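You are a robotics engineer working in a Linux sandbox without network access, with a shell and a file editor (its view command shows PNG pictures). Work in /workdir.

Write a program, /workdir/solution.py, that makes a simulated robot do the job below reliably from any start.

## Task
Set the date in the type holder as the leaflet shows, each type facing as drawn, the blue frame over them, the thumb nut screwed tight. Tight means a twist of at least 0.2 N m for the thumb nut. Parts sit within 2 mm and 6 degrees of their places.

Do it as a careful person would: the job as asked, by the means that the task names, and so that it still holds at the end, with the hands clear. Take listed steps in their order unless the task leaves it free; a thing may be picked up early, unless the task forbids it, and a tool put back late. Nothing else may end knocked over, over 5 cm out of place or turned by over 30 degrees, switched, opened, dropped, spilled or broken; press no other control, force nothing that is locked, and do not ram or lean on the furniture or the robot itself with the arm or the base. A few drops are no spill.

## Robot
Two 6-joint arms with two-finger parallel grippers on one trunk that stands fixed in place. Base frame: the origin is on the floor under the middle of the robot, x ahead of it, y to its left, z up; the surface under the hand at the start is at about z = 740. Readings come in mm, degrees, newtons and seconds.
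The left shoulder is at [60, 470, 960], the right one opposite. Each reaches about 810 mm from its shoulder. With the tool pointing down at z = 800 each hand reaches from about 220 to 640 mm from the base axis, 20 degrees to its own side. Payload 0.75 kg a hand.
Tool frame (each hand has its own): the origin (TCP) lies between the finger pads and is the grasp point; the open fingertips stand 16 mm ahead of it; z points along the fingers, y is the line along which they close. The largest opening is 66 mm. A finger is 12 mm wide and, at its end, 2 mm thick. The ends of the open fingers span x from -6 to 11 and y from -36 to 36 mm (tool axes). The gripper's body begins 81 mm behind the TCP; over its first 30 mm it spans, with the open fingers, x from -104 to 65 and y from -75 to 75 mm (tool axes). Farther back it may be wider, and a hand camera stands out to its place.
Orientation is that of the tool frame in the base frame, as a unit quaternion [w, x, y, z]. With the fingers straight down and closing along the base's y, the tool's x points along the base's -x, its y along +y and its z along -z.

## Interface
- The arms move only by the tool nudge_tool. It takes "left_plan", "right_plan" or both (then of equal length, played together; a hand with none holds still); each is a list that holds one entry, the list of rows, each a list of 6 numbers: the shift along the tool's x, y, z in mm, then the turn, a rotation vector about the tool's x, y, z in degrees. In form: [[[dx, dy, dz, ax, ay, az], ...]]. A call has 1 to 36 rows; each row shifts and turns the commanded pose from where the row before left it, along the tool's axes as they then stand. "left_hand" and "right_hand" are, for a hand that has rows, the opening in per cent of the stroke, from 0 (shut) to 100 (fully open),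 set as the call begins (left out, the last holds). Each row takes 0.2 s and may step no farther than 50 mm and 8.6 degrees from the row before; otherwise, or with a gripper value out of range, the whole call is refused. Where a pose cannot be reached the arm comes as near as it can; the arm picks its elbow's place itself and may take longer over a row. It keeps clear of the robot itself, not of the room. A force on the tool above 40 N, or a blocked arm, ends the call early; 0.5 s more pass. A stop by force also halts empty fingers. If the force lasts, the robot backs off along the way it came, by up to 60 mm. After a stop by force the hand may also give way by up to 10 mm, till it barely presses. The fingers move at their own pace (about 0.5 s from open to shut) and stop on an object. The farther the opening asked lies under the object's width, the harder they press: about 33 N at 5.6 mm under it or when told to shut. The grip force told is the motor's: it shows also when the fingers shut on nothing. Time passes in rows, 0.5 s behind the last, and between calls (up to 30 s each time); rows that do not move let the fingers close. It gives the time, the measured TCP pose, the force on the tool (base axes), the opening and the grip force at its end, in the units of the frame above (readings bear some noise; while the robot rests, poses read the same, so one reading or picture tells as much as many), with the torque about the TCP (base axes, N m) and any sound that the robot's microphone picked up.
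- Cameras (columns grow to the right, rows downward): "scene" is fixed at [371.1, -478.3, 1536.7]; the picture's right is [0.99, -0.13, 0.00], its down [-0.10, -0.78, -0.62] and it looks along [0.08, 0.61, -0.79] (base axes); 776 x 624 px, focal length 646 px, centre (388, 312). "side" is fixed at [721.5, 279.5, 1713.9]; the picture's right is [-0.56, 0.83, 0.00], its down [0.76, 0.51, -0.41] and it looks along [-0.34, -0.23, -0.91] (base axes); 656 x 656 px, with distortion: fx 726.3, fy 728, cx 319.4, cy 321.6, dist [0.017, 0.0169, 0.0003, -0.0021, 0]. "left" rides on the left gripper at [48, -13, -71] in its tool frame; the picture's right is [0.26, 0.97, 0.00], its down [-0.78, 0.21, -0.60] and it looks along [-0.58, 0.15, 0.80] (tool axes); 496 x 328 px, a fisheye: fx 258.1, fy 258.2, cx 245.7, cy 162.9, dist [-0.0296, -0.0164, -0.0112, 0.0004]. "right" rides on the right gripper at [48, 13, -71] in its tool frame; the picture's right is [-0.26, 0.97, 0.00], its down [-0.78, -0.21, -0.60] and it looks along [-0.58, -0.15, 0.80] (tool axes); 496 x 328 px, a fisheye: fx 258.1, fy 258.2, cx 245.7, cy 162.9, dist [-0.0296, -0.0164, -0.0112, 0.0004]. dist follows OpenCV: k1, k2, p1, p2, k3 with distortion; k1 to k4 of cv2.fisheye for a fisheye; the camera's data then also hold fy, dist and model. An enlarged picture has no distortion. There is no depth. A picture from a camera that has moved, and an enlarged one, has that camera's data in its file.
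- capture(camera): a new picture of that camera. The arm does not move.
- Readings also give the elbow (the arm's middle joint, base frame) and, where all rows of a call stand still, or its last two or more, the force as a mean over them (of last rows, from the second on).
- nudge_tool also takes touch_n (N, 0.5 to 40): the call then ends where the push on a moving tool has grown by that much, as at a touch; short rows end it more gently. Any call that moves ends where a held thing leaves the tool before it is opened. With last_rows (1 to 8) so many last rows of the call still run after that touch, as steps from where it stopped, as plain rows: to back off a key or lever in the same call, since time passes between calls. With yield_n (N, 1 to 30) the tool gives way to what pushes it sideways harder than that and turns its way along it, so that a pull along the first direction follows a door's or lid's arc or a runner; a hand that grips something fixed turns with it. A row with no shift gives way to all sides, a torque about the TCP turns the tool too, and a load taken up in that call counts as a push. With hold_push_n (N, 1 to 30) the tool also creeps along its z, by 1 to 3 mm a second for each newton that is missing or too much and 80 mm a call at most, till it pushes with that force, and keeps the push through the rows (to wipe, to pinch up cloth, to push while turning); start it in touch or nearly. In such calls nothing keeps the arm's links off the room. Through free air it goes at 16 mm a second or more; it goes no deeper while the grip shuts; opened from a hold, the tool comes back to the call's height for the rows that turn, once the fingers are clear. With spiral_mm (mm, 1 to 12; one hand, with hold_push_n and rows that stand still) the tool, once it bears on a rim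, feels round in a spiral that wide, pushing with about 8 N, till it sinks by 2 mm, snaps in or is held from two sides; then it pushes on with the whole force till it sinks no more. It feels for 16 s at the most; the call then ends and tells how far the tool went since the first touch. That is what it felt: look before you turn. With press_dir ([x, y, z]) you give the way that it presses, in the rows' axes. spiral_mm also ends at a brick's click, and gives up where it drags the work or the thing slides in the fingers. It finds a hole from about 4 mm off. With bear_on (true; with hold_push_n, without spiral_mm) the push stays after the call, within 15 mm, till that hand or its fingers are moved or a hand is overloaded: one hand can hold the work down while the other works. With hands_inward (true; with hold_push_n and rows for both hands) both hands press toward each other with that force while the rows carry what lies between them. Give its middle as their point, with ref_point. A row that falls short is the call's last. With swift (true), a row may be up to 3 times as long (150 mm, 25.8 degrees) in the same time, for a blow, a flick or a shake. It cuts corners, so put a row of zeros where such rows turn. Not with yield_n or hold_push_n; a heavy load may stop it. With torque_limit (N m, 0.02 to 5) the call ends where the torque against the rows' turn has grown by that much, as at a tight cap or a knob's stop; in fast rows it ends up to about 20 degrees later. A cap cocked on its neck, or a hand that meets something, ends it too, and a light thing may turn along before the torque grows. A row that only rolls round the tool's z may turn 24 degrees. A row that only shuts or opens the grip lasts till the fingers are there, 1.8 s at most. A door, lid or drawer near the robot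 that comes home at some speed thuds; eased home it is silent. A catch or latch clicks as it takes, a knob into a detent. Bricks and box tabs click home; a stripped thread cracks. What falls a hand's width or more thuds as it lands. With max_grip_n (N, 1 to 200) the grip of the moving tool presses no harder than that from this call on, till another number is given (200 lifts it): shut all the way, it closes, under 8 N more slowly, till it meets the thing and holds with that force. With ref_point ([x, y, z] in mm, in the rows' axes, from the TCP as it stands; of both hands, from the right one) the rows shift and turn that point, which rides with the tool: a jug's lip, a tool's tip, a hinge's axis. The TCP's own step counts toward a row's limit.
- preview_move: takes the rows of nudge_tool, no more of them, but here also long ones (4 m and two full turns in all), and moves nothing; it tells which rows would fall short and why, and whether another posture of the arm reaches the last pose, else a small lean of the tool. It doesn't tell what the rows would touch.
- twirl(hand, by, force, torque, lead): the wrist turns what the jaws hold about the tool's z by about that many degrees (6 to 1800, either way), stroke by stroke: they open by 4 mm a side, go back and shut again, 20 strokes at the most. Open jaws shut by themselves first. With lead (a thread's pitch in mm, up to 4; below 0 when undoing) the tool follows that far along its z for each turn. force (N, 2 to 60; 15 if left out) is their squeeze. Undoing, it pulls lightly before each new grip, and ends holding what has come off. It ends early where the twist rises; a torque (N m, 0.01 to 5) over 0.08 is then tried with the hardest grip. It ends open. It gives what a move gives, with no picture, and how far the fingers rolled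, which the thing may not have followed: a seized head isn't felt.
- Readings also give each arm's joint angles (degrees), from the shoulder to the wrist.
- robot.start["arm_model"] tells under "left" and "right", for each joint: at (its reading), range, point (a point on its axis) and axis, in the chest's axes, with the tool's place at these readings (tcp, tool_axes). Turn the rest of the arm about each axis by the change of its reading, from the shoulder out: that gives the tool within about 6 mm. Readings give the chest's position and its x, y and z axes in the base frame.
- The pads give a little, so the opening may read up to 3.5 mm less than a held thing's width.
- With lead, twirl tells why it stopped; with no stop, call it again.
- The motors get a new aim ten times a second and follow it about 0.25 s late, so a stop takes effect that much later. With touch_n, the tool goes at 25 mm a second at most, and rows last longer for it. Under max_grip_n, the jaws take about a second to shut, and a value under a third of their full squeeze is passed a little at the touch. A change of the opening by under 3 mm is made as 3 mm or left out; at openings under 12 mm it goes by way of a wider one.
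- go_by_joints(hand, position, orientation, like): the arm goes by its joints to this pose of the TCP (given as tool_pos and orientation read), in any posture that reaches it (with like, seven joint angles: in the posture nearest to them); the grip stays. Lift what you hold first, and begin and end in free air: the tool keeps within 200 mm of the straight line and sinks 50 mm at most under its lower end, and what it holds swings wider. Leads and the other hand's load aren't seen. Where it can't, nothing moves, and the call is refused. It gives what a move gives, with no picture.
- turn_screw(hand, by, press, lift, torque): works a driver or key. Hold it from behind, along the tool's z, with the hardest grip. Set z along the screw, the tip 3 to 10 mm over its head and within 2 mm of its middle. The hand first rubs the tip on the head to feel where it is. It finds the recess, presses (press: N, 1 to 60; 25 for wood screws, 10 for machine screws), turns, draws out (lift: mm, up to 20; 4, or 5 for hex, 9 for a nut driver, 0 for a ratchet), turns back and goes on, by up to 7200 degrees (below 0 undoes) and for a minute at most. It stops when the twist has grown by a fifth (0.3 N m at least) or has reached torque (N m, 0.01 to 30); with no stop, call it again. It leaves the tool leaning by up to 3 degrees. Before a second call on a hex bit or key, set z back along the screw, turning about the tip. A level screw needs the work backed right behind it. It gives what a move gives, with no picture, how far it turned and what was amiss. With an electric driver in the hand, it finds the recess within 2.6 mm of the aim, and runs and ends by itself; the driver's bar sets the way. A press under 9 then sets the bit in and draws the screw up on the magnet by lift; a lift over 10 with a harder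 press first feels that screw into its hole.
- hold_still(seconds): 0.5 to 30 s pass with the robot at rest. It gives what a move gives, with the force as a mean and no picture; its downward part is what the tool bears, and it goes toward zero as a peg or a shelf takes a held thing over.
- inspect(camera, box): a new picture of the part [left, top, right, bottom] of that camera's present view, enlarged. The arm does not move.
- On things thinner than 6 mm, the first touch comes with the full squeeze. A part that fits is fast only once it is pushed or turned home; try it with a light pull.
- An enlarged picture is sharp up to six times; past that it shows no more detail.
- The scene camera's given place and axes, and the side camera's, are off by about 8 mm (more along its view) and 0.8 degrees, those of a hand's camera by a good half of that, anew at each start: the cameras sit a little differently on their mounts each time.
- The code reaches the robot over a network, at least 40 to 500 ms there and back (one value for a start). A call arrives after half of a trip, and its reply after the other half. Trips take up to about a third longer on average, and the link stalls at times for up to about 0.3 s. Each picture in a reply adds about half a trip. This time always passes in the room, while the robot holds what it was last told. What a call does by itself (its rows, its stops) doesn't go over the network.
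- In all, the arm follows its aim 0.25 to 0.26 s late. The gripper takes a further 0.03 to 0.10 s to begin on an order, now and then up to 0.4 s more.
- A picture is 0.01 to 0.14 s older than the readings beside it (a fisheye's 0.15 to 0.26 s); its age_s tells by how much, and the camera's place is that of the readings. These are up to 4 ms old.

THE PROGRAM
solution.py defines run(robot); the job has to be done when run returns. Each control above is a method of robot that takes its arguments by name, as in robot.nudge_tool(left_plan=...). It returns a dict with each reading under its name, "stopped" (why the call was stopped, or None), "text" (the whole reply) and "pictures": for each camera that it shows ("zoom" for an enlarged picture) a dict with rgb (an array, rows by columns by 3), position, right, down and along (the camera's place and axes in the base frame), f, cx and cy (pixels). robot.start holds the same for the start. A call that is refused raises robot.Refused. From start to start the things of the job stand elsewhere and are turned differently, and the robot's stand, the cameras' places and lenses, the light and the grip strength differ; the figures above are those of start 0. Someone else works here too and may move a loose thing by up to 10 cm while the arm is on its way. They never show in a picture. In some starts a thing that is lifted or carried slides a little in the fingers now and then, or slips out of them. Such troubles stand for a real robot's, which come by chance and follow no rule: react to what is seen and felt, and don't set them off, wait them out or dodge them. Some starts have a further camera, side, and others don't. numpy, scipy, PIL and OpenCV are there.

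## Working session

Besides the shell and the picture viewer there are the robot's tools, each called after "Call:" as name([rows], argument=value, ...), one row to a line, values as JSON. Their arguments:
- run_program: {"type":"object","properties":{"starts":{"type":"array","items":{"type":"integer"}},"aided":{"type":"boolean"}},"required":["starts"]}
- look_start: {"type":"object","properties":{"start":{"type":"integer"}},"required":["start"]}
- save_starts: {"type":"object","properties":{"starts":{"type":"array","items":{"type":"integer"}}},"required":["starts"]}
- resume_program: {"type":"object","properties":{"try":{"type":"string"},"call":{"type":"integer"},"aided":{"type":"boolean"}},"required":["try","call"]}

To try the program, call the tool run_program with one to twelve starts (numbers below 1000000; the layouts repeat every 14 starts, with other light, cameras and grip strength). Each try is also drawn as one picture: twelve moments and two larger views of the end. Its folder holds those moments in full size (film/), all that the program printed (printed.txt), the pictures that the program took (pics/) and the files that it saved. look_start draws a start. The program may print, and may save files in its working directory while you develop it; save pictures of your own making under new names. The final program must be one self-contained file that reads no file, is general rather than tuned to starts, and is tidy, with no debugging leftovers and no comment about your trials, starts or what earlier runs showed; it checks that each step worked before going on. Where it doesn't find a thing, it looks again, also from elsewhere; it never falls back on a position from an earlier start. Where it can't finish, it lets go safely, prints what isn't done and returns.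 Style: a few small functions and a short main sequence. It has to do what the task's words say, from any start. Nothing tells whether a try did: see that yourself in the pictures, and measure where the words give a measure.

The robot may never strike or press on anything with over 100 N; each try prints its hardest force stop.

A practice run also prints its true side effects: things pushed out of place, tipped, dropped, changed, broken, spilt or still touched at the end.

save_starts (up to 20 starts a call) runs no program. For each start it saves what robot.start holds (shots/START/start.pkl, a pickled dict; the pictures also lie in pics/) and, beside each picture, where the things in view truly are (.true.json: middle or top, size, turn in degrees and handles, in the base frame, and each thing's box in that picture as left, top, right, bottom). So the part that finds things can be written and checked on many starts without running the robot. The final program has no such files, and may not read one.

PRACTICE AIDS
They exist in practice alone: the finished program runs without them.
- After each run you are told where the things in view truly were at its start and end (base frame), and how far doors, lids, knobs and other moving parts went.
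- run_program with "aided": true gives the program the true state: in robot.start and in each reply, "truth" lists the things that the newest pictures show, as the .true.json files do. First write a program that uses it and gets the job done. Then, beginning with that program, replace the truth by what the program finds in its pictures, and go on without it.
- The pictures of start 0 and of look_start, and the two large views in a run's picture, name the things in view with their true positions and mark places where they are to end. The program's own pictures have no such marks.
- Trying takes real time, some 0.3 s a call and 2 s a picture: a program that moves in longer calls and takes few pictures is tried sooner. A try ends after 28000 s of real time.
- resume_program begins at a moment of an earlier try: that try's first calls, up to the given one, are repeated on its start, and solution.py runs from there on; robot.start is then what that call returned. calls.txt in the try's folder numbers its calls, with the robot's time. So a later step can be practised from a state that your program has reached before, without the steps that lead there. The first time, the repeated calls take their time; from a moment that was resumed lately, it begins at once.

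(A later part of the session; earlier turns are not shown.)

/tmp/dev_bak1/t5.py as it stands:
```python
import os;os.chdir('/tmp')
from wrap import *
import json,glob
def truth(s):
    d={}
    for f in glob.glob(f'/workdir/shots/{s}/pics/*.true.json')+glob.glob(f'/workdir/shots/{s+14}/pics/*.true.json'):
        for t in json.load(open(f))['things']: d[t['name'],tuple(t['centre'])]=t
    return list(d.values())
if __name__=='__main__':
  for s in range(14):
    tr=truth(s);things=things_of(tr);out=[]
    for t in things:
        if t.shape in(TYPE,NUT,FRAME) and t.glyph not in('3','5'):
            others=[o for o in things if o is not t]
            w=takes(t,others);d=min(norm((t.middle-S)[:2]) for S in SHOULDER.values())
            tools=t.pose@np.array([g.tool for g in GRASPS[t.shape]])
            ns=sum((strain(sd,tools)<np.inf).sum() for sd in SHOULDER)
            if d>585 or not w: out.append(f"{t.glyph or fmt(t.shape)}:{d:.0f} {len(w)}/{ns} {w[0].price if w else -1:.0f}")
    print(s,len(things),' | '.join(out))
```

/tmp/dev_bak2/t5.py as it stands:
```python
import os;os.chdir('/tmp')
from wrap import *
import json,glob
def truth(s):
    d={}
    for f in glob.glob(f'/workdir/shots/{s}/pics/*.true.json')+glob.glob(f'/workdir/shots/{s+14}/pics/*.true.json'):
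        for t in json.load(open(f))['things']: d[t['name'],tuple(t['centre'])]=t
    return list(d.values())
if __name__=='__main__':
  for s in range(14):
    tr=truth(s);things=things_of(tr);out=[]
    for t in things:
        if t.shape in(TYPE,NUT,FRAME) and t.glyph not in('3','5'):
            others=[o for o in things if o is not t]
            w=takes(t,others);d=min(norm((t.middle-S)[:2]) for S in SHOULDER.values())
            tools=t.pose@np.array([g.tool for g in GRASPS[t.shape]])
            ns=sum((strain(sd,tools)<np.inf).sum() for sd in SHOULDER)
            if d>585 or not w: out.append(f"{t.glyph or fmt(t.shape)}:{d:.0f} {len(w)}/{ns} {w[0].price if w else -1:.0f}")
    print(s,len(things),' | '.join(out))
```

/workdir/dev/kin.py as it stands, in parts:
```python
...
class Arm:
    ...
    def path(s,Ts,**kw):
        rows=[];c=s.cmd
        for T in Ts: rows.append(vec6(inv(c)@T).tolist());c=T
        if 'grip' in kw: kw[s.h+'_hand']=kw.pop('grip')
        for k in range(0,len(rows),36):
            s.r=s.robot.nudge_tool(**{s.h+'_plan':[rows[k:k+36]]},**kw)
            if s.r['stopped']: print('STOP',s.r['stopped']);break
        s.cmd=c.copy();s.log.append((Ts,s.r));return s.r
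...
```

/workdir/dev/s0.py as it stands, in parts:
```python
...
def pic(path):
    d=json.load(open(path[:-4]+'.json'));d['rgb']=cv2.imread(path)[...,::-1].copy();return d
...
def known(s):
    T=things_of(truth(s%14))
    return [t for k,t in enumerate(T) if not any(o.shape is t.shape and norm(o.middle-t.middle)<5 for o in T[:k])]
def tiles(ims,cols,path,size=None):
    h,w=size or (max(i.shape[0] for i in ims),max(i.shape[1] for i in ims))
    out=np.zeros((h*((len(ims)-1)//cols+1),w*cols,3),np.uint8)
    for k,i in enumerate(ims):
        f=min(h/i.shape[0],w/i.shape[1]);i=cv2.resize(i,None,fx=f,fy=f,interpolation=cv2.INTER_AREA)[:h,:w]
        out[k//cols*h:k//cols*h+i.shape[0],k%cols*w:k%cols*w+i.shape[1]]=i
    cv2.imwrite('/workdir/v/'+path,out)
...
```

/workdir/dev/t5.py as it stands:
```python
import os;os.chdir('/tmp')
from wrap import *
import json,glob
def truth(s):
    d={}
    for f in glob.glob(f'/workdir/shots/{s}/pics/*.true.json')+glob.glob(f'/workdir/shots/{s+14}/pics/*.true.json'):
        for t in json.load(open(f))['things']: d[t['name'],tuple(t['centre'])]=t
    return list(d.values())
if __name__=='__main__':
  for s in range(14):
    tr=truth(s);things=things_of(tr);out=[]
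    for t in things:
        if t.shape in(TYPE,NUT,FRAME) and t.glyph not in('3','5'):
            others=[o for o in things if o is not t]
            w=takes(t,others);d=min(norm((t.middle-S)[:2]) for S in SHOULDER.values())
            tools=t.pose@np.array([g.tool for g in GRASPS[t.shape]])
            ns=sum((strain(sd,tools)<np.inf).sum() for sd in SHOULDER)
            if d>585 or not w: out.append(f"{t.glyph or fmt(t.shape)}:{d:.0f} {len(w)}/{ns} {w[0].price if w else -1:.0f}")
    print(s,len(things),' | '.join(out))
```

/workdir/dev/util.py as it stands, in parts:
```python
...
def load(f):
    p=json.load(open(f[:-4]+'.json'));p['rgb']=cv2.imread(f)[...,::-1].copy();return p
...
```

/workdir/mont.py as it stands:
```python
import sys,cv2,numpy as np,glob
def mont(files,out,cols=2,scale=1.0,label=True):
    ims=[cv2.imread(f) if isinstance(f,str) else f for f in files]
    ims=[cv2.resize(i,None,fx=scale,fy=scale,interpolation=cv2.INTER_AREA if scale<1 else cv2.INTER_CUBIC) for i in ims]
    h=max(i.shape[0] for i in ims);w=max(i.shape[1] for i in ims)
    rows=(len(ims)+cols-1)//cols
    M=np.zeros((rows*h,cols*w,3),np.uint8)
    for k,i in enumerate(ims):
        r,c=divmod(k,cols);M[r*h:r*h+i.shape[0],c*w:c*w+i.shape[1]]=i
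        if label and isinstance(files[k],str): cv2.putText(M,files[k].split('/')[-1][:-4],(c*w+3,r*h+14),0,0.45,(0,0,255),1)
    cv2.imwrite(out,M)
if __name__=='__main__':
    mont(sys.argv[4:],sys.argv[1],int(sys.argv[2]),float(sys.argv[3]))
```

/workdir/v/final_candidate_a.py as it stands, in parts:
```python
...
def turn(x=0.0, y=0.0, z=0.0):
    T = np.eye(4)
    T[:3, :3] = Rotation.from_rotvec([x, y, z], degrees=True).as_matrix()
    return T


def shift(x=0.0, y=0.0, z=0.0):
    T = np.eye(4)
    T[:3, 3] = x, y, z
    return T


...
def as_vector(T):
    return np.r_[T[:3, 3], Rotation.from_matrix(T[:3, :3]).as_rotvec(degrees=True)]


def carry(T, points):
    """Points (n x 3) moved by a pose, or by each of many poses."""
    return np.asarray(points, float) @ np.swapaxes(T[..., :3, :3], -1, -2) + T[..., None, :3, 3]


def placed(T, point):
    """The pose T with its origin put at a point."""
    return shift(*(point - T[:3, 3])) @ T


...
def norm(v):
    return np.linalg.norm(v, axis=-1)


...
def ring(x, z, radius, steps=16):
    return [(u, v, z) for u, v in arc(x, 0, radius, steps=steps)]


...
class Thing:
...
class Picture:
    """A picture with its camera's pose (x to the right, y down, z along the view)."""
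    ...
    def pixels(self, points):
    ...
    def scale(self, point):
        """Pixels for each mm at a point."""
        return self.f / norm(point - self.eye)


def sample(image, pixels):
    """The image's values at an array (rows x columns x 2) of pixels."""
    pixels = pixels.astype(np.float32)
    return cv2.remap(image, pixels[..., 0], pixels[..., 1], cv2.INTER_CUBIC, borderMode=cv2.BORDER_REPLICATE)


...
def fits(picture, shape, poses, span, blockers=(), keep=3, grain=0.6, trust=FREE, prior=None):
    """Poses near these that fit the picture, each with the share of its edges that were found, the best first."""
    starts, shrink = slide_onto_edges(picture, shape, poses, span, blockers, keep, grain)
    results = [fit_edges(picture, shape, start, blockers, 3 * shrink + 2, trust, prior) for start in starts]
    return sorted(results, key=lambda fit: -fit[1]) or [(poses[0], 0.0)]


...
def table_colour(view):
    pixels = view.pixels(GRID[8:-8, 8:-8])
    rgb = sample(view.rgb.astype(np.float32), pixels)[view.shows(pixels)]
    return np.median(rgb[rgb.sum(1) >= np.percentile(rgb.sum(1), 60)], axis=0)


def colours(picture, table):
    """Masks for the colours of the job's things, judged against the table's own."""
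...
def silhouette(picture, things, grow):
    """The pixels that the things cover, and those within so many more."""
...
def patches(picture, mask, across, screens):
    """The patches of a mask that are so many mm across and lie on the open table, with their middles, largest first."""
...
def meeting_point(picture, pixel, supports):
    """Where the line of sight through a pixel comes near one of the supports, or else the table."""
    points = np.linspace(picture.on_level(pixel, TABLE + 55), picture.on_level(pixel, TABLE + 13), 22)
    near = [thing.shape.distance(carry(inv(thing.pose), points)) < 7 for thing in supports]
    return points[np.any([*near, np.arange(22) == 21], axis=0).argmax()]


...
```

View /workdir/runs/041_start67/film.png

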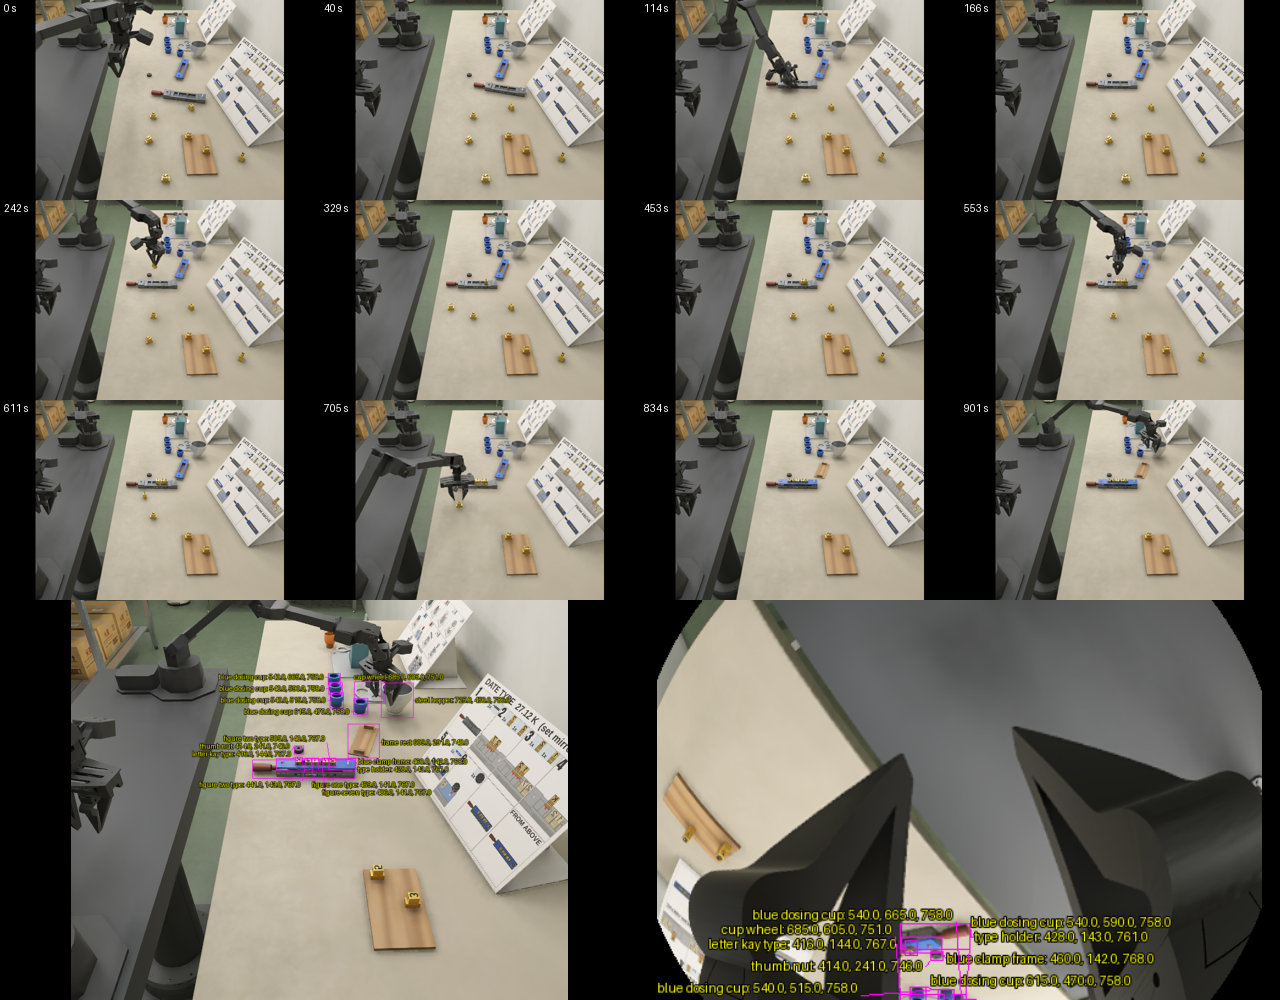

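```bash
cd /workdir; R=runs/041_start67; grep -n "NUT" $R/log.txt | cut -c1-200 | head -20; python3 mont.py v/a.png 3 0.85 $R/o140_sight.jpg $R/o147_examine.jpg $R/o148_examine.jpg $R/o150_examine.jpg $R/o151_examine.jpg $R/pics/544_left.png
```

```text
14:[20] examine 12 NUT 0.60 None None
15:[21] examine 13 NUT 0.61 None [417.5 257.1 733.5  55.7   4.5  -8.8]
87:[200] examine 60 NUT 0.60 None None
88:[201] examine 61 NUT 0.62 None [417.5 254.7 735.1  55.4   4.9  -8.1]
217:[476] MOVE 6 set_down NUT None [418.1 226.7 754.2] left 64.74 17.03 27 [490. 280. 740.   0.   0.   0.]
218:[480] sight 140 left NUT 0.51 gap 50.00 in tool [-10.9  -2.   96.7] moved [ 1.  12.6 -5.9  2.8  2.1  3.1]
226:[490] examine 147 NUT 0.60 None None
227:[491] examine 148 NUT 0.60 None None
230:[497] examine 150 NUT 0.60 None None
231:[498] examine 151 NUT 0.60 None None
```

View /workdir/v/a.png

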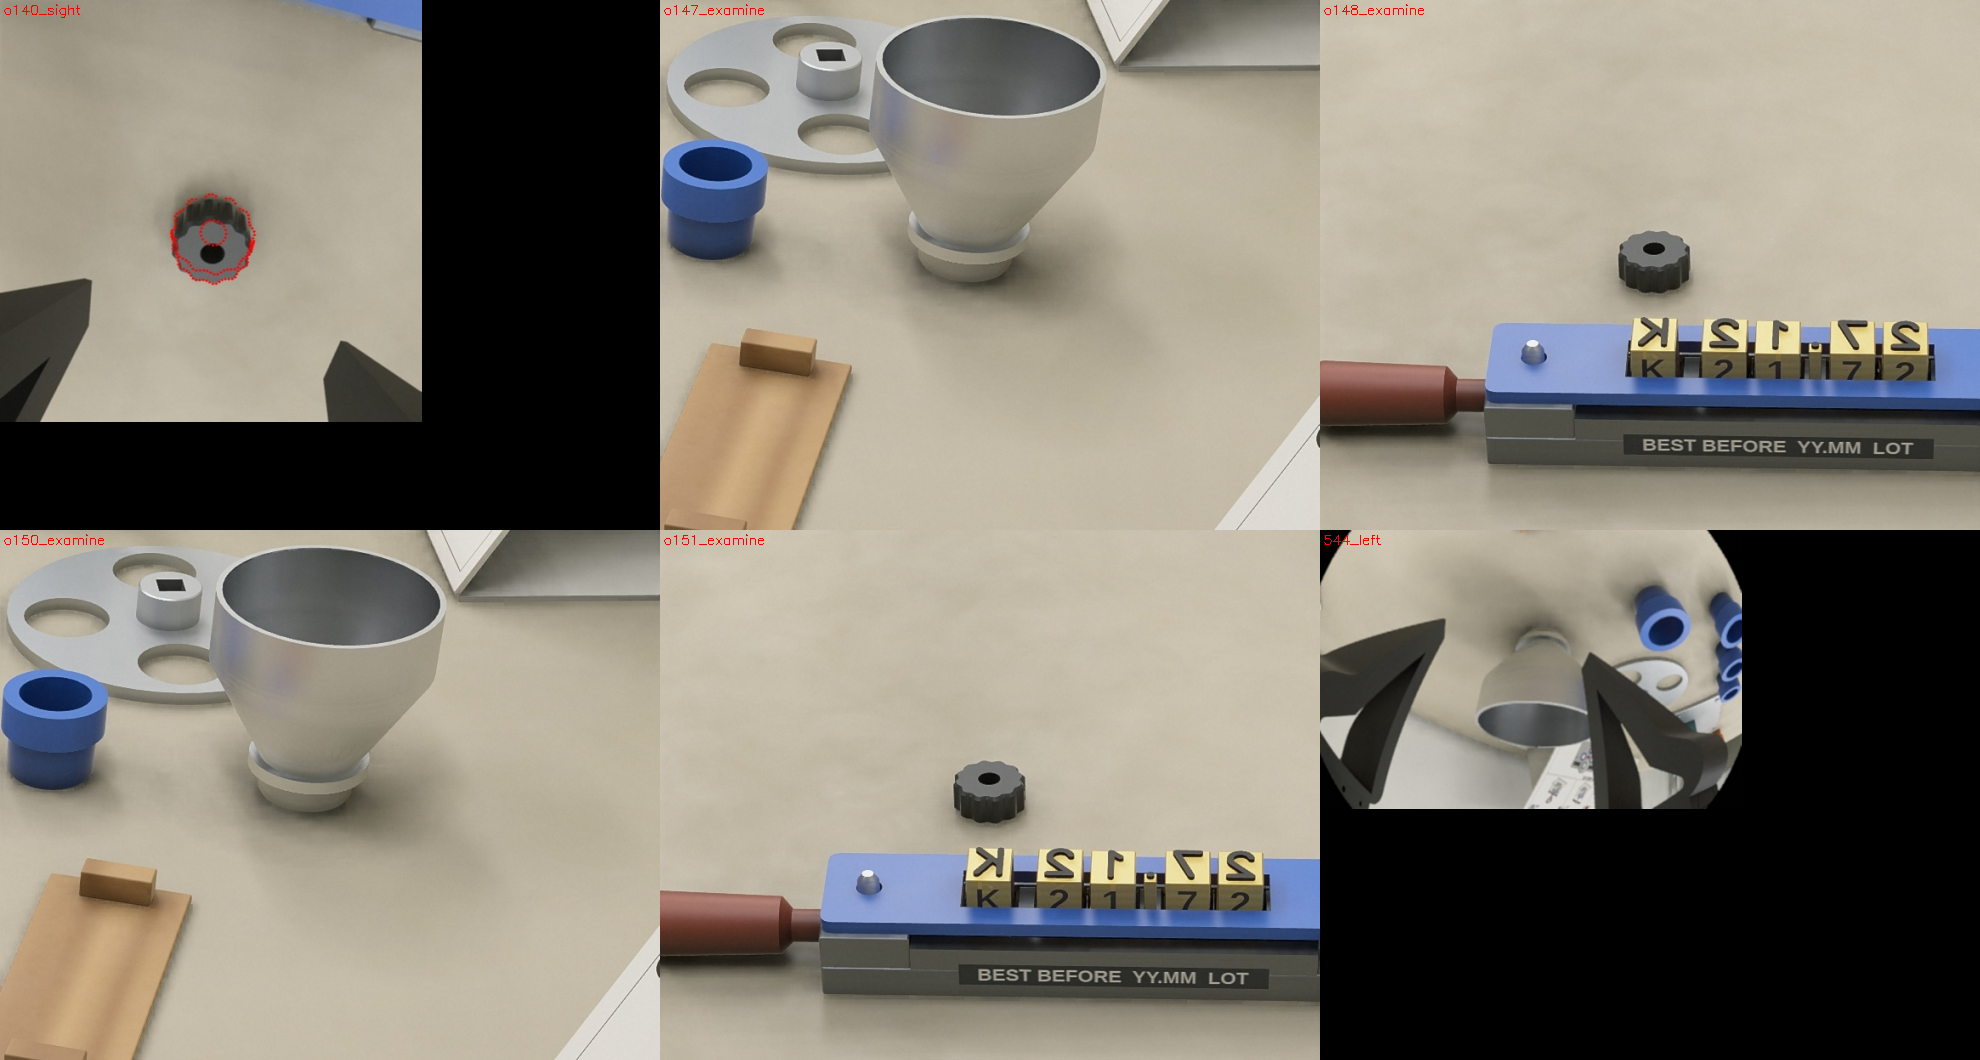

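```bash
cd /workdir; cat dev/py; cat dev/mock.py; cat dev/ed.py; cat dev/percept.py; cat runs/041_start67/pics/534_zoom.json | head -c 900; ls runs/041_start67/pics | sed -n 1,60p | tr '\n' ' '
```

```text
#!/bin/bash
PYTHONPATH=$PYTHONPATH:/workdir/dev exec python3 "$@"
from s0 import *
import wrap,sys
class Mock:
    """replays a run's first scene picture and its zooms"""
    def __init__(s,d):
        fs=sorted(glob.glob(d+'/pics/*.png'));s.wide=pic([f for f in fs if 'scene' in f and '000_' not in f][0]);s.z=[pic(f) for f in fs if 'zoom' in f][:14]
        s.z=[z for z in s.z if norm(np.array(z['position'])-s.wide['position'])<1];s.miss=0
    def capture(s,camera): return dict(pictures={camera:s.wide})
    def inspect(s,camera,box):
        W=Picture(s.wide);c=(np.array(box[:2])+box[2:])/2;w=box[2]-box[0]
        def cost(z):
            Z=Picture(z);return norm(W.pixels(Z.eye+1000*Z.ray(Z.size/2))-c)/w+abs(np.log(Z.size[0]/Z.f*W.f/w))
        z=min(s.z,key=cost)
        if cost(z)>0.5:
            s.miss+=1;k=776/w;z=dict(s.wide);z['rgb']=cv2.resize(s.wide['rgb'][box[1]:box[3],box[0]:box[2]],None,fx=k,fy=k,interpolation=cv2.INTER_CUBIC)
            z.update(f=z['f']*k,cx=(z['cx']-box[0])*k,cy=(z['cy']-box[1])*k);z.pop('fy',None)
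        return dict(pictures=dict(zoom=z))
if __name__=='__main__':
    for d in sys.argv[1:]:
        s=int(d.split('start')[-1]);os.makedirs(f'/tmp/m{s}',exist_ok=True);os.chdir(f'/tmp/m{s}');os.system('rm -f *.jpg');N[0]=0;wrap.LOG=open('log.txt','w')
        M=Mock(d);M.start=pickle.load(open(f'/workdir/shots/{s%14}/start.pkl','rb'));T=Table(M);t0=time.time();T.survey();print(s,s%14,f'{time.time()-t0:.0f}s',M.miss,compare(T.things,known(s)),flush=True)
def sub(f,a,b):
    f='/workdir/dev/'+f;s=open(f).read();assert s.count(a)==1,(f,s.count(a),a);open(f,'w').write(s.replace(a,b))
def span(f,a,b,new):
    """replace from a up to (not including) b; b=None: to the end"""
    f='/workdir/dev/'+f;s=open(f).read();assert s.count(a)==1,(f,s.count(a),a);i=s.index(a);j=len(s) if b is None else s.index(b,i)
    open(f,'w').write(s[:i]+new+s[j:])
import sys,os;sys.path.insert(0,"/workdir/dev");HERE=os.getcwd();import wrap
from s0 import *
os.chdir(HERE)
def run(robot):
    s=int(os.getcwd().split('start')[-1]);spy=Spy(robot);table=Table(spy)
    clear_hands(table);ok=attempt(table,look_over)
    true=known(s);h=table.holder;H=[t for t in true if t.shape is HOLDER][0]
    off=h.middle-H.middle if h else 0
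    for t in true: t.pose=shift(*off*[1,1,0])@t.pose
    print('RES',s%14,ok,spy.n,[a.calibrated for a in table.arms],off,compare(table.things,true),'leaflet' if table.all(LEAFLET) else 'NOLEAF',[as_vector(a.twist)[3:] for a in table.arms])
{"position": [443.0, -765.3, 1427.2], "right": [0.9994, -0.0334, 0.0], "down": [-0.0219, -0.6543, -0.7559], "along": [0.0253, 0.7555, -0.6547], "f": 3719.6, "cx": 576.3, "cy": 747.7, "age_s": 0.104}000_left.json 000_left.png 000_right.json 000_right.png 000_scene.json 000_scene.png 000_side.json 000_side.png 002_zoom.json 002_zoom.png 007_zoom.json 007_zoom.png 011_scene.json 011_scene.png 012_zoom.json 012_zoom.png 013_zoom.json 013_zoom.png 014_zoom.json 014_zoom.png 015_zoom.json 015_zoom.png 016_zoom.json 016_zoom.png 017_zoom.json 017_zoom.png 019_zoom.json 019_zoom.png 020_zoom.json 020_zoom.png 021_zoom.json 021_zoom.png 022_zoom.json 022_zoom.png 023_zoom.json 023_zoom.png 024_zoom.json 024_zoom.png 029_zoom.json 029_zoom.png 032_scene.json 032_scene.png 033_zoom.json 033_zoom.png 034_zoom.json 034_zoom.png 039_zoom.json 039_zoom.png 042_scene.json 042_scene.png 046_zoom.json 046_zoom.png 049_scene.json 049_scene.png 053_zoom.json 053_zoom.png 055_zoom.json 055_zoom.png 060_zoom.json 060_zoom.png 
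```

```bash
cd /workdir; cat dev/s0.py; cat > /tmp/n1.py <<'E'
from s0 import *
R='/workdir/runs/041_start67/pics/'
print(sorted(os.listdir(R))[-40::2])
W=Picture(pic(R+'539_scene.png'));tab=table_colour(W);print(tab)
P=Picture(pic(R+'541_zoom.png'),W.pose)
kind=KINDS[-1]
m=colours(P,tab)['dark'];cv2.imwrite('/workdir/v/m.png',np.hstack([P.rgb[...,::-1],np.dstack([m*255]*3).astype(np.uint8)]))
mk=colours(W,tab)['dark']
for reg,mid in patches(W,cv2.morphologyEx(mk.astype(np.uint8),cv2.MORPH_CLOSE,np.ones((3,3)))>0,kind.across,[]):
    point=meeting_point(W,mid,[]);print(point)
    if norm(point[:2]-[414,241])<40:
        for ways in kind.ways:
            poses = shift(*point) @ np.array(ways) @ shift(*-np.array(kind.anchor))
            for pose,found in fits(P,NUT,poses,22,[],5+len(ways)//30):
                th=Thing(NUT,pose);mm=P.scale(point)
                inner, outer = (silhouette(P, [th], int(width * mm)) for width in (1, 7))
                print(as_vector(pose),round(found,2),(m&outer&~inner).sum()/inner.sum(),(m&inner).sum()/inner.sum())
E
dev/py /tmp/n1.py
```

```text
from t5 import *
import cv2
def pic(path):
    d=json.load(open(path[:-4]+'.json'));d['rgb']=cv2.imread(path)[...,::-1].copy();return d
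WIDE=[(int(p.split('start')[1].split('/')[0]),p) for p in sorted(glob.glob('/workdir/runs/022_start*/pics/*.png')) if ('scene' in p or 'side' in p) and '000_' not in p]
SHOTS=[(s,p) for s in range(20) for p in sorted(glob.glob(f'/workdir/shots/{s}/pics/000_s*.png'))]
def known(s):
    T=things_of(truth(s%14))
    return [t for k,t in enumerate(T) if not any(o.shape is t.shape and norm(o.middle-t.middle)<5 for o in T[:k])]
def tiles(ims,cols,path,size=None):
    h,w=size or (max(i.shape[0] for i in ims),max(i.shape[1] for i in ims))
    out=np.zeros((h*((len(ims)-1)//cols+1),w*cols,3),np.uint8)
    for k,i in enumerate(ims):
        f=min(h/i.shape[0],w/i.shape[1]);i=cv2.resize(i,None,fx=f,fy=f,interpolation=cv2.INTER_AREA)[:h,:w]
        out[k//cols*h:k//cols*h+i.shape[0],k%cols*w:k%cols*w+i.shape[1]]=i
    cv2.imwrite('/workdir/v/'+path,out)
def source(overlay):
    """the saved picture that an overlay was drawn on"""
    o=cv2.imread(overlay);best=(1e9,None)
    for f in glob.glob(os.path.dirname(overlay)+'/pics/*.png'):
        i=cv2.imread(f)
        if i.shape==o.shape: best=min(best,(np.abs(i[::4,::4].astype(int)-o[::4,::4]).mean(),f))
    return best[1]
['506_zoom.json', '513_zoom.json', '516_scene.json', '517_zoom.json', '518_zoom.json', '519_scene.json', '523_zoom.json', '527_scene.json', '528_zoom.json', '529_zoom.json', '530_zoom.json', '531_zoom.json', '532_zoom.json', '533_zoom.json', '534_zoom.json', '537_zoom.json', '539_scene.json', '540_zoom.json', '541_zoom.json', '544_left.json']
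[191.2 182.6 164.5]
[728.7 412.1 753. ]
[417.9 225.  753. ]
[417.1 247.8 734.8   0.6   0.4  -4.1] 0.91 0.0 0.5307506053268766
[417.1 247.9 734.8   0.7   0.2  25.9] 0.91 0.0 0.5307506053268766
[417.1 247.8 734.8   0.6   0.5  -3.9] 0.91 0.0 0.5287873914441943
[ 417.2  239.9  740.1   -4.4  -99.4 -145.1] 0.69 0.0 0.5280231251003693
[417.5 241.3 738.7  27.2   1.   -2.8] 0.67 0.01615508885298869 0.48024673226611836
[417.4 236.7 746.4  49.7   2.2  -0.7] 0.63 0.004425478109688636 0.5165165165165165
[417.7 233.2 750.4  61.7   1.1  -2.8] 0.6 0.0034337443421257998 0.5110035898236304
[ 418.7  236.6  736.5    9.   -29.6 -150.4] 0.59 0.032990912682734096 0.6165547214539707
[417.5 256.2 734.   53.7   2.8  -7.1] 0.59 0.013696313831586067 0.5422725735542779
[415.9 233.2 749.3  48.4  10.6  18.5] 0.54 0.0 0.484526967285588
[435.2 201.4 743.3  66.5 -65.  -64.2] 0.49 0.45849014832853663 0.12995350896612795
```

View /workdir/v/m.png

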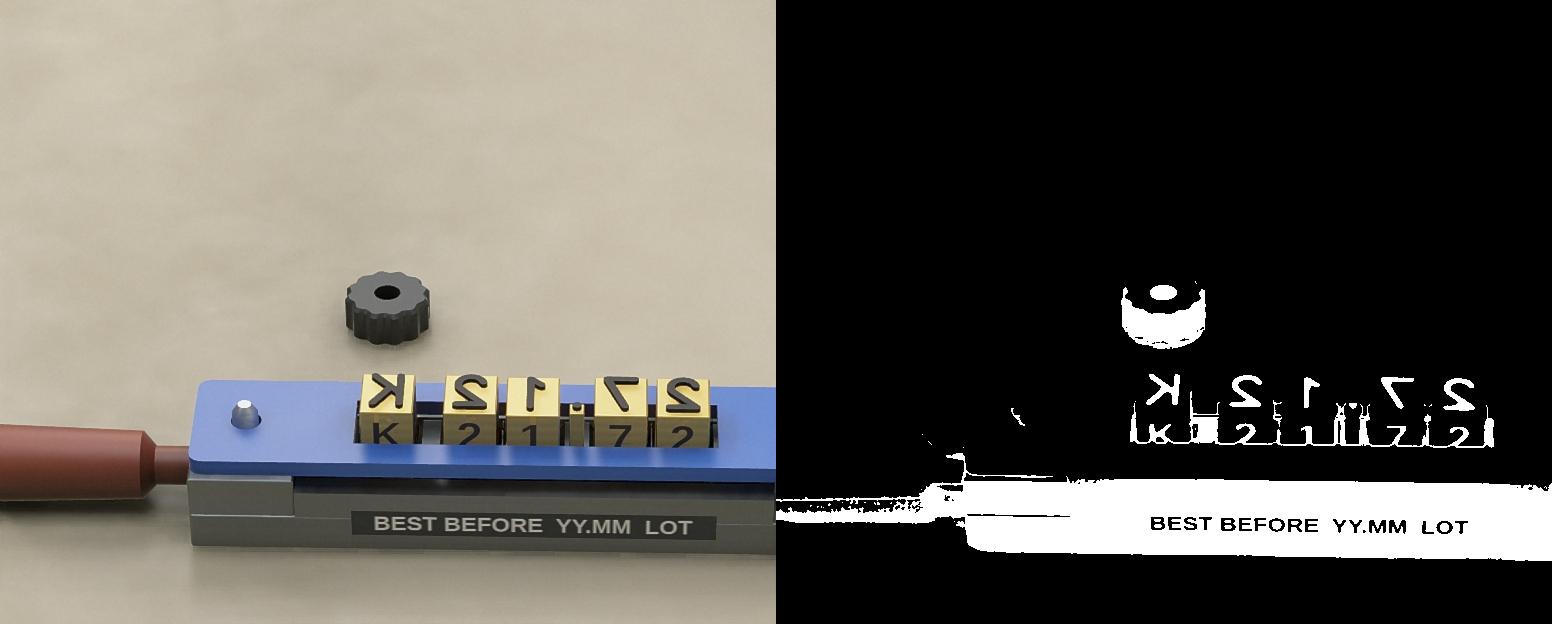

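```bash
cd /workdir; cat > /tmp/n2.py <<'E'
from s0 import *
from multiprocessing import Pool
def job(d):
    s=int(d.split('start')[-1]);fs=sorted(glob.glob(d+'/pics/*_scene.png'));fs=[f for f in fs if '000_' not in f]
    if not fs: return
    W=Picture(pic(fs[0]));tab=table_colour(W);nut=[t for t in known(s) if t.shape is NUT][0]
    k=int(os.path.basename(fs[0])[:3]);best=None
    for f in sorted(glob.glob(d+'/pics/*_zoom.png')):
        if not k<int(os.path.basename(f)[:3])<k+20: continue
        z=pic(f)
        if norm(np.array(z['position'])-W.eye)>1: continue
        P=Picture(z,W.pose);u=P.pixels(nut.middle)
        c=norm(u-P.size/2)/P.scale(nut.middle)
        if c<35 and (best is None or c<best[0]): best=(c,P,f)
    if not best: return
    P=best[1];poses=np.array([placed(turn(z=a),nut.pose[:3,3]) for a in (0,10,20)])
    pose,found=fits(P,NUT,poses,40,[],5)[0]
    rgb=cv2.GaussianBlur(P.rgb.astype(np.float32),(0,0),.7)
    top=sample(rgb,P.pixels(carry(pose,ring(0,12,8.5)))[None])[0]
    r,g,b=np.median(np.log((top+8)/(tab+8)),axis=0)
    m=colours(P,tab)['dark'];inner=silhouette(P,[Thing(NUT,pose)],int(P.scale(nut.middle)))
    return f'{s} {s%14} {os.path.basename(d)} found {found:.2f} green {g:.2f} a {r-g:.2f} b {g-b:.2f} fill {(m&inner).sum()/inner.sum():.2f} {tab}',g,best[2],fs[0],pose
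ds={int(d.split('start')[-1]):d for d in sorted(glob.glob('/workdir/runs/0[2-4]*_start*')) if len(glob.glob(d+'/pics/*'))>30}
with Pool(8) as p: R=[r for r in p.map(job,ds.values()) if r]
R.sort(key=lambda r:-r[1]);pickle.dump(R,open('/tmp/nutcol.pkl','wb'))
for r in R: print(r[0])
E
nproc; dev/py /tmp/n2.py
```

```text
2
67 11 041_start67 found 0.92 green -0.41 a -0.05 b -0.09 fill 0.54 [191.6 183.  164.9]
44 2 029_start44 found 0.92 green -0.45 a -0.06 b -0.10 fill 0.52 [172.7 173.5 160.5]
64 8 038_start64 found 0.73 green -0.51 a -0.06 b -0.10 fill 0.81 [204.3 193.2 173.1]
62 6 038_start62 found 0.94 green -0.52 a -0.06 b -0.11 fill 0.87 [179.6 171.1 155. ]
20 6 024_start20 found 0.81 green -0.52 a -0.06 b -0.11 fill 0.93 [173.  169.  151.1]
69 13 041_start69 found 0.75 green -0.60 a -0.07 b -0.11 fill 0.88 [175.8 167.7 147.2]
59 3 038_start59 found 0.89 green -0.61 a -0.06 b -0.11 fill 0.90 [182.7 170.3 147.8]
57 1 031_start57 found 0.94 green -0.64 a -0.06 b -0.11 fill 0.87 [167.8 160.3 143.6]
66 10 038_start66 found 0.99 green -0.66 a -0.08 b -0.11 fill 0.89 [166.5 165.6 152.7]
68 12 034_start68 found 0.93 green -0.67 a -0.07 b -0.11 fill 0.91 [162.1 145.9 129.9]
46 4 029_start46 found 0.96 green -0.70 a -0.07 b -0.10 fill 0.90 [154.5 151.1 137.5]
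56 0 038_start56 found 0.88 green -0.70 a -0.07 b -0.09 fill 0.90 [174.9 171.2 151.7]
42 0 029_start42 found 0.84 green -0.70 a -0.07 b -0.10 fill 0.90 [172.6 165.2 141.3]
55 13 031_start55 found 0.92 green -0.71 a -0.07 b -0.10 fill 0.91 [174.9 165.5 146.9]
100 2 040_start100 found 0.92 green -0.72 a -0.08 b -0.11 fill 0.88 [176.3 164.1 143.2]
71 1 041_start71 found 0.95 green -0.72 a -0.07 b -0.10 fill 0.89 [191.7 173.3 151.8]
29 1 024_start29 found 0.91 green -0.73 a -0.06 b -0.10 fill 0.88 [196.8 180.3 154.8]
60 4 038_start60 found 0.98 green -0.73 a -0.06 b -0.09 fill 0.89 [181.6 168.3 145.9]
53 11 031_start53 found 0.91 green -0.74 a -0.08 b -0.10 fill 0.92 [175.  164.2 140.1]
58 2 032_start58 found 0.82 green -0.74 a -0.06 b -0.12 fill 0.90 [192.  177.3 153.7]
61 5 034_start61 found 0.87 green -0.81 a -0.06 b -0.11 fill 0.91 [159.9 151.  128.4]
47 5 029_start47 found 0.89 green -0.85 a -0.08 b -0.11 fill 0.90 [152.8 146.7 130.1]
63 7 034_start63 found 0.98 green -0.89 a -0.08 b -0.11 fill 0.89 [161.8 150.1 133.4]
```

```bash
cd /workdir; cat > /tmp/n3.py <<'E'
from s0 import *
R=pickle.load(open('/tmp/nutcol.pkl','rb'))
def masks(P,table):
    rgb = cv2.GaussianBlur(P.rgb.astype(np.float32), (0, 0), 0.7)
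    red, green, blue = np.moveaxis(np.log((rgb + 8) / (table + 8)), 2, 0)
    a, b = red - green, green - blue
    base=(np.abs(a) < 0.2) & (b < 0.1) & (b > -0.3)
    return [base&(green<-0.5), base&(green<np.where(b<-0.06,-0.2,-0.5)), base&(green<np.where(b<-0.06,-0.2,-0.8))]
ims=[]
for r in R:
    s=int(r[0].split()[0]);W=Picture(pic(r[3]));tab=table_colour(W);P=Picture(pic(r[2]),W.pose);pose=r[4]
    inner=silhouette(P,[Thing(NUT,pose)],int(P.scale(pose[:3,3])));outer=silhouette(P,[Thing(NUT,pose)],int(7*P.scale(pose[:3,3])))
    out=[]
    cov=silhouette(W,[t for t in known(s) if t.shape in (HOLDER,TYPE,FRAME)],9)
    for mw,mp in zip(masks(W,tab),masks(P,tab)):
        m=cv2.morphologyEx(mw.astype(np.uint8),cv2.MORPH_CLOSE,np.ones((3,3)))>0
        ps=[(meeting_point(W,mid,[]),reg.sum()**.5) for reg,mid in patches(W,m&~cov,KINDS[-1].across,[])]
        hit=[round(n/W.scale(p)) for p,n in ps if norm(p[:2]-pose[:2,3])<40]
        out.append(f'{len(ps)}{hit} fill {(mp&inner).sum()/inner.sum():.2f} spill {(mp&outer&~inner).sum()/inner.sum():.2f}')
    print(s,*out,sep=' | ')
    if s in(67,44): ims+=[W.rgb[...,::-1],np.dstack([m*255 for m in masks(W,tab)]).astype(np.uint8)]
tiles(ims,2,'m.png')
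E
dev/py /tmp/n3.py
```

```text
67 | 2[20] fill 0.54 spill 0.00 | 2[21] fill 0.86 spill 0.00 | 1[20] fill 0.80 spill 0.00
44 | 5[22] fill 0.52 spill 0.00 | 8[23] fill 0.90 spill 0.00 | 7[23] fill 0.84 spill 0.00
64 | 3[25] fill 0.81 spill 0.01 | 3[25] fill 0.93 spill 0.01 | 3[23] fill 0.86 spill 0.00
62 | 3[24] fill 0.87 spill 0.05 | 8[24] fill 0.93 spill 0.05 | 6[23] fill 0.89 spill 0.00
20 | 5[24] fill 0.93 spill 0.02 | 8[24] fill 0.94 spill 0.02 | 9[23] fill 0.87 spill 0.00
69 | 6[26] fill 0.88 spill 0.00 | 9[26] fill 0.88 spill 0.00 | 5[24] fill 0.82 spill 0.00
59 | 5[24] fill 0.90 spill 0.01 | 5[24] fill 0.90 spill 0.01 | 2[22] fill 0.84 spill 0.00
57 | 6[23] fill 0.87 spill 0.00 | 10[23] fill 0.87 spill 0.00 | 8[21] fill 0.82 spill 0.00
66 | 5[23] fill 0.89 spill 0.00 | 9[23] fill 0.89 spill 0.00 | 7[21] fill 0.83 spill 0.00
68 | 1[25] fill 0.91 spill 0.01 | 5[25] fill 0.91 spill 0.01 | 5[23] fill 0.85 spill 0.00
46 | 4[24] fill 0.90 spill 0.01 | 6[24] fill 0.90 spill 0.01 | 5[22] fill 0.84 spill 0.00
56 | 3[25] fill 0.90 spill 0.01 | 5[25] fill 0.90 spill 0.01 | 5[23] fill 0.84 spill 0.00
42 | 5[24] fill 0.90 spill 0.02 | 5[24] fill 0.90 spill 0.02 | 5[22] fill 0.84 spill 0.00
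55 | 6[25] fill 0.91 spill 0.00 | 5[25] fill 0.91 spill 0.00 | 5[22] fill 0.85 spill 0.00
100 | 4[25] fill 0.90 spill 0.01 | 5[25] fill 0.90 spill 0.01 | 5[24] fill 0.85 spill 0.00
71 | 7[24] fill 0.89 spill 0.00 | 8[24] fill 0.89 spill 0.00 | 9[21] fill 0.83 spill 0.00
29 | 6[24] fill 0.88 spill 0.00 | 9[24] fill 0.88 spill 0.00 | 7[22] fill 0.81 spill 0.00
60 | 8[16] fill 0.89 spill 0.02 | 11[16] fill 0.89 spill 0.02 | 6[15] fill 0.84 spill 0.01
53 | 1[25] fill 0.92 spill 0.01 | 2[25] fill 0.92 spill 0.01 | 2[22] fill 0.86 spill 0.00
58 | 3[24] fill 0.90 spill 0.00 | 5[24] fill 0.90 spill 0.00 | 8[23] fill 0.84 spill 0.00
61 | 5[24] fill 0.91 spill 0.00 | 7[24] fill 0.91 spill 0.00 | 10[22] fill 0.85 spill 0.00
47 | 4[24] fill 0.90 spill 0.00 | 6[24] fill 0.90 spill 0.00 | 9[22] fill 0.84 spill 0.00
63 | 5[24] fill 0.89 spill 0.01 | 5[24] fill 0.89 spill 0.01 | 6[23] fill 0.83 spill 0.00
```

View /workdir/v/m.png

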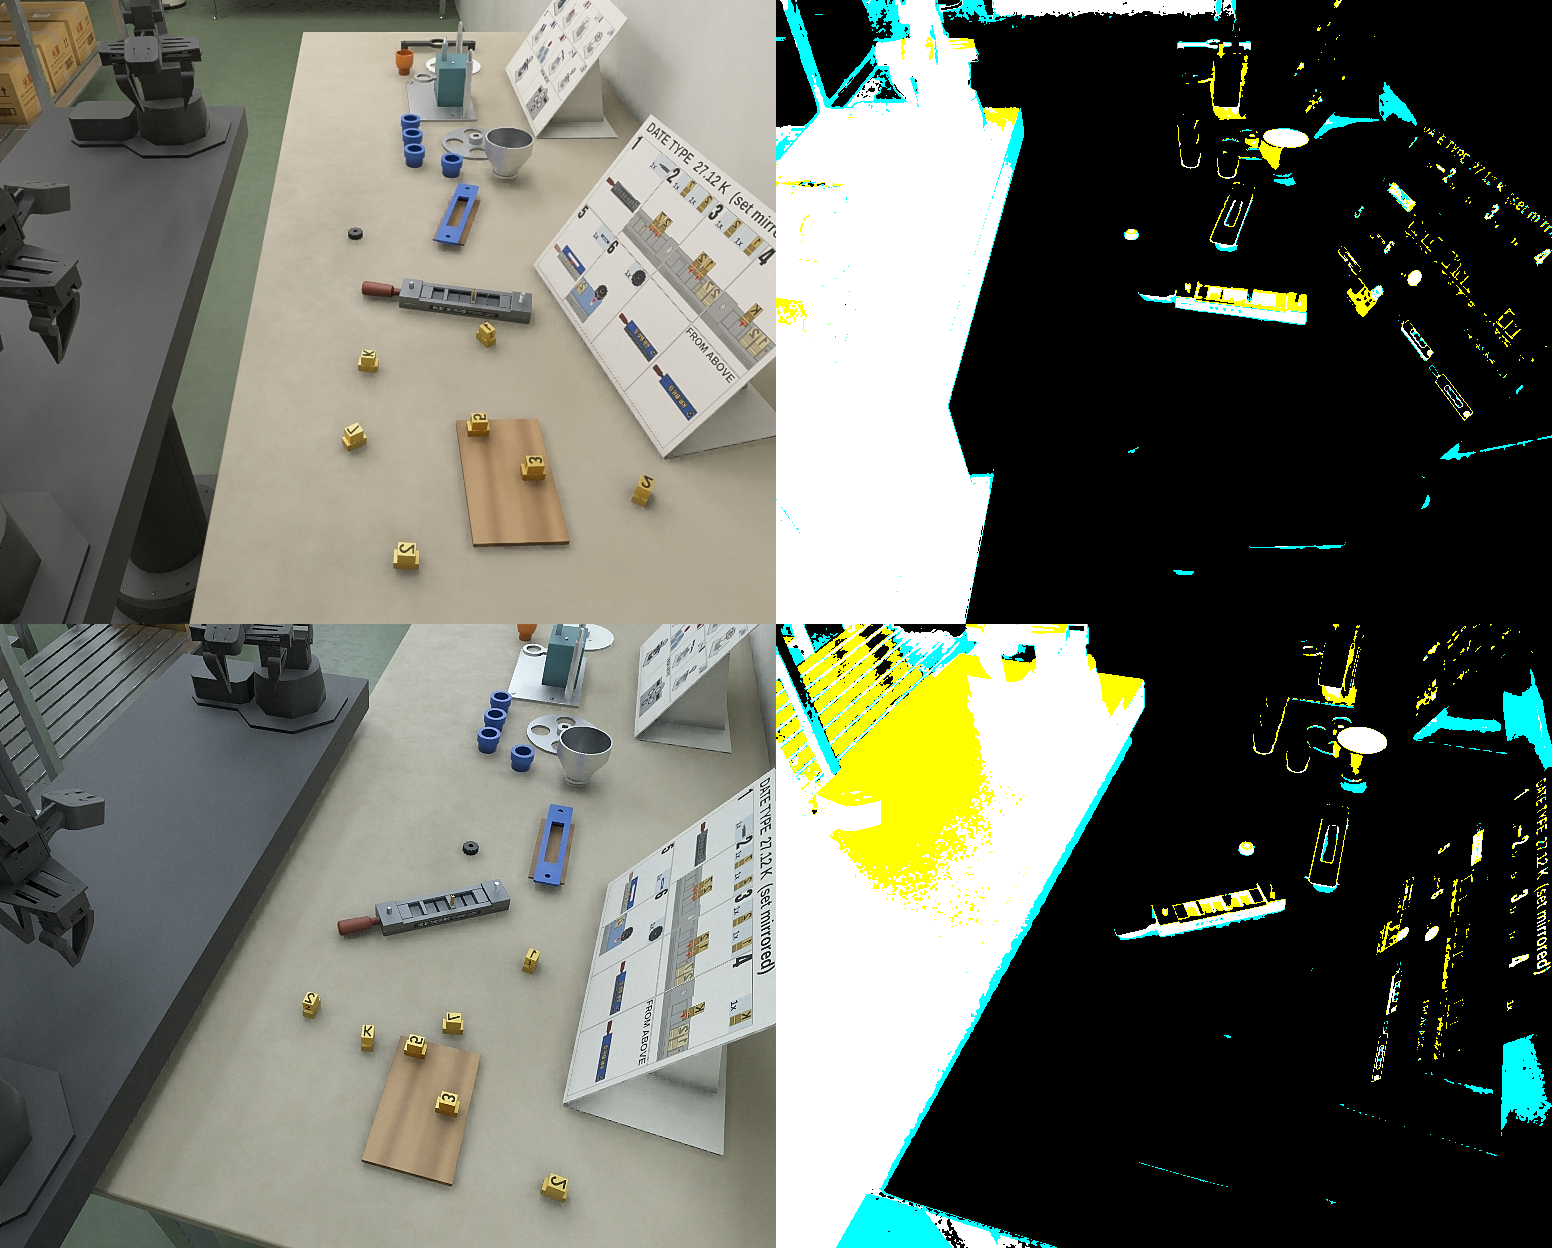

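```bash
cd /workdir; grep -l "did not get tight" runs/*/log.txt runs/*/printed.txt; grep -h "FAILED" runs/03[1-9]*/log.txt runs/04*/log.txt | sed 's/^\[[0-9]*\] //' | cut -c1-90 | sort | uniq -c | sort -rn; grep -n "table_colour" -A3 dev/p4_survey.py | head -12; grep -n '"red"' dev/p4_survey.py; grep -n "def views" -A10 dev/p7_main.py; grep -n "def attempt" -A16 dev/p7_main.py; awk 'length>130{print FILENAME": "FNR": "length}' dev/p[0-9]_*.py
```

```text
runs/034_start65/log.txt
runs/034_start65/printed.txt
      7 FAILED a part is not where it was
      4 FAILED the left arm was stopped: stopped in row 6 (left hand): the held thing left the too
      3 FAILED the fingers did not close on the part as planned
      2 FAILED the right arm was stopped: stopped in row 7 (right hand): the held thing left the t
      2 FAILED the part does not sit in its seat
      2 FAILED a part has been moved
      1 FAILED the right arm was stopped: stopped in row 8 (right hand): the held thing left the t
      1 FAILED the right arm was stopped: stopped in row 4 (right hand): the force on the tool pas
      1 FAILED the right arm was stopped: stopped in row 23 (right hand): the held thing left the 
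      1 FAILED the right arm was stopped: stopped in row 1 (right hand): the held thing left the t
      1 FAILED the nut is not on the stud
      1 FAILED the nut did not get tight
      1 FAILED the left arm was stopped: stopped in row 9 (left hand): the held thing left the too
      1 FAILED the left arm was stopped: stopped in row 8 (left hand): the held thing left the too
      1 FAILED the left arm was stopped: stopped in row 5 (left hand): the held thing left the too
      1 FAILED the left arm was stopped: stopped in row 4 (left hand): the held thing left the too
      1 FAILED the fingers did not close on the nut
      1 FAILED a type is not the one expected
7:def table_colour(view):
8-    pixels = view.pixels(GRID[8:-8, 8:-8])
9-    rgb = sample(view.rgb.astype(np.float32), pixels)[view.shows(pixels)]
10-    return np.median(rgb[rgb.sum(1) >= np.percentile(rgb.sum(1), 60)], axis=0)
--
173:        table, clues, bases = table_colour(view), [], (BOARD, REST, FRAME, assembly(self.done))
174-        masks = colours(view, table)
175-        for kind in KINDS:
176-            kind = kind._replace(shape=bases[-1]) if kind.shape is HOLDER else kind
--
218:        pixels, mask = view.pixels(GRID), colours(view, table_colour(view))["table"] & ~silhouette(view, self.all(LEAFLET), 3)
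219-        bare = (sample(cv2.blur(mask.astype(np.float32), (5, 5)), pixels) > 0.6) & view.shows(pixels)
20:            "red": (a > 0.3) & (b < 0.35), "blue": (b < -0.3) & (a < -0.1), "dark": (green < -0.5) & (np.abs(a) < 0.2) & (b < 0.1) & (b > -0.3)}
66:KINDS = [Kind(HOLDER, "red", (15, 45), (-140, 0, 13), [attitudes(range(0, 360, 2))]),
10:def views(table):
11-    """Where to look from: near the doubted parts and the clues, near the holder, and then all over the table."""
12-    parts = sorted(table.all(table.step.shape), key=lambda part: not part.glyph)
13-    points = [part.middle for part in parts if part.doubted] + table.clues[:2]
14-    for point in points + [thing.middle for thing in table.all(assembly(table.done))]:
15-        yield from cheapest(viewpoint(arm, point, np.zeros(3), table.things) for arm in table.arms)[:1]
16-    for x, y in ((420, -260), (420, 260), (400, -40), (300, -380), (300, 120)):
17-        yield Plan(table.arms[y < 0], None, shift(x, y, TABLE + 200) @ turn(y=180), 0)
18-
19-
20-def look_around(table):
119:def attempt(table, action):
120-    """Does something and tells whether it went well. If not, all that was known is checked again later."""
121-    try:
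122-        action(table)
123-        return True
124-    except (Failed, table.robot.Refused) as trouble:
125-        note("FAILED", str(trouble))
126-        print(f"Setback: {trouble}.")
127-        table.view, table.wary = None, True
128-        for arm in table.arms:
129-            if not arm.parked:
130-                arm.forget()
131-        return False
132-
133-
134-def clear_hands(table):
135-    for arm in table.arms:
dev/p4_survey.py: 20: 144
dev/p4_survey.py: 38: 135
dev/p5_plan.py: 110: 132
dev/p6_work.py: 14: 143
dev/p6_work.py: 50: 131
dev/p6_work.py: 264: 154
dev/p7_main.py: 81: 188
```

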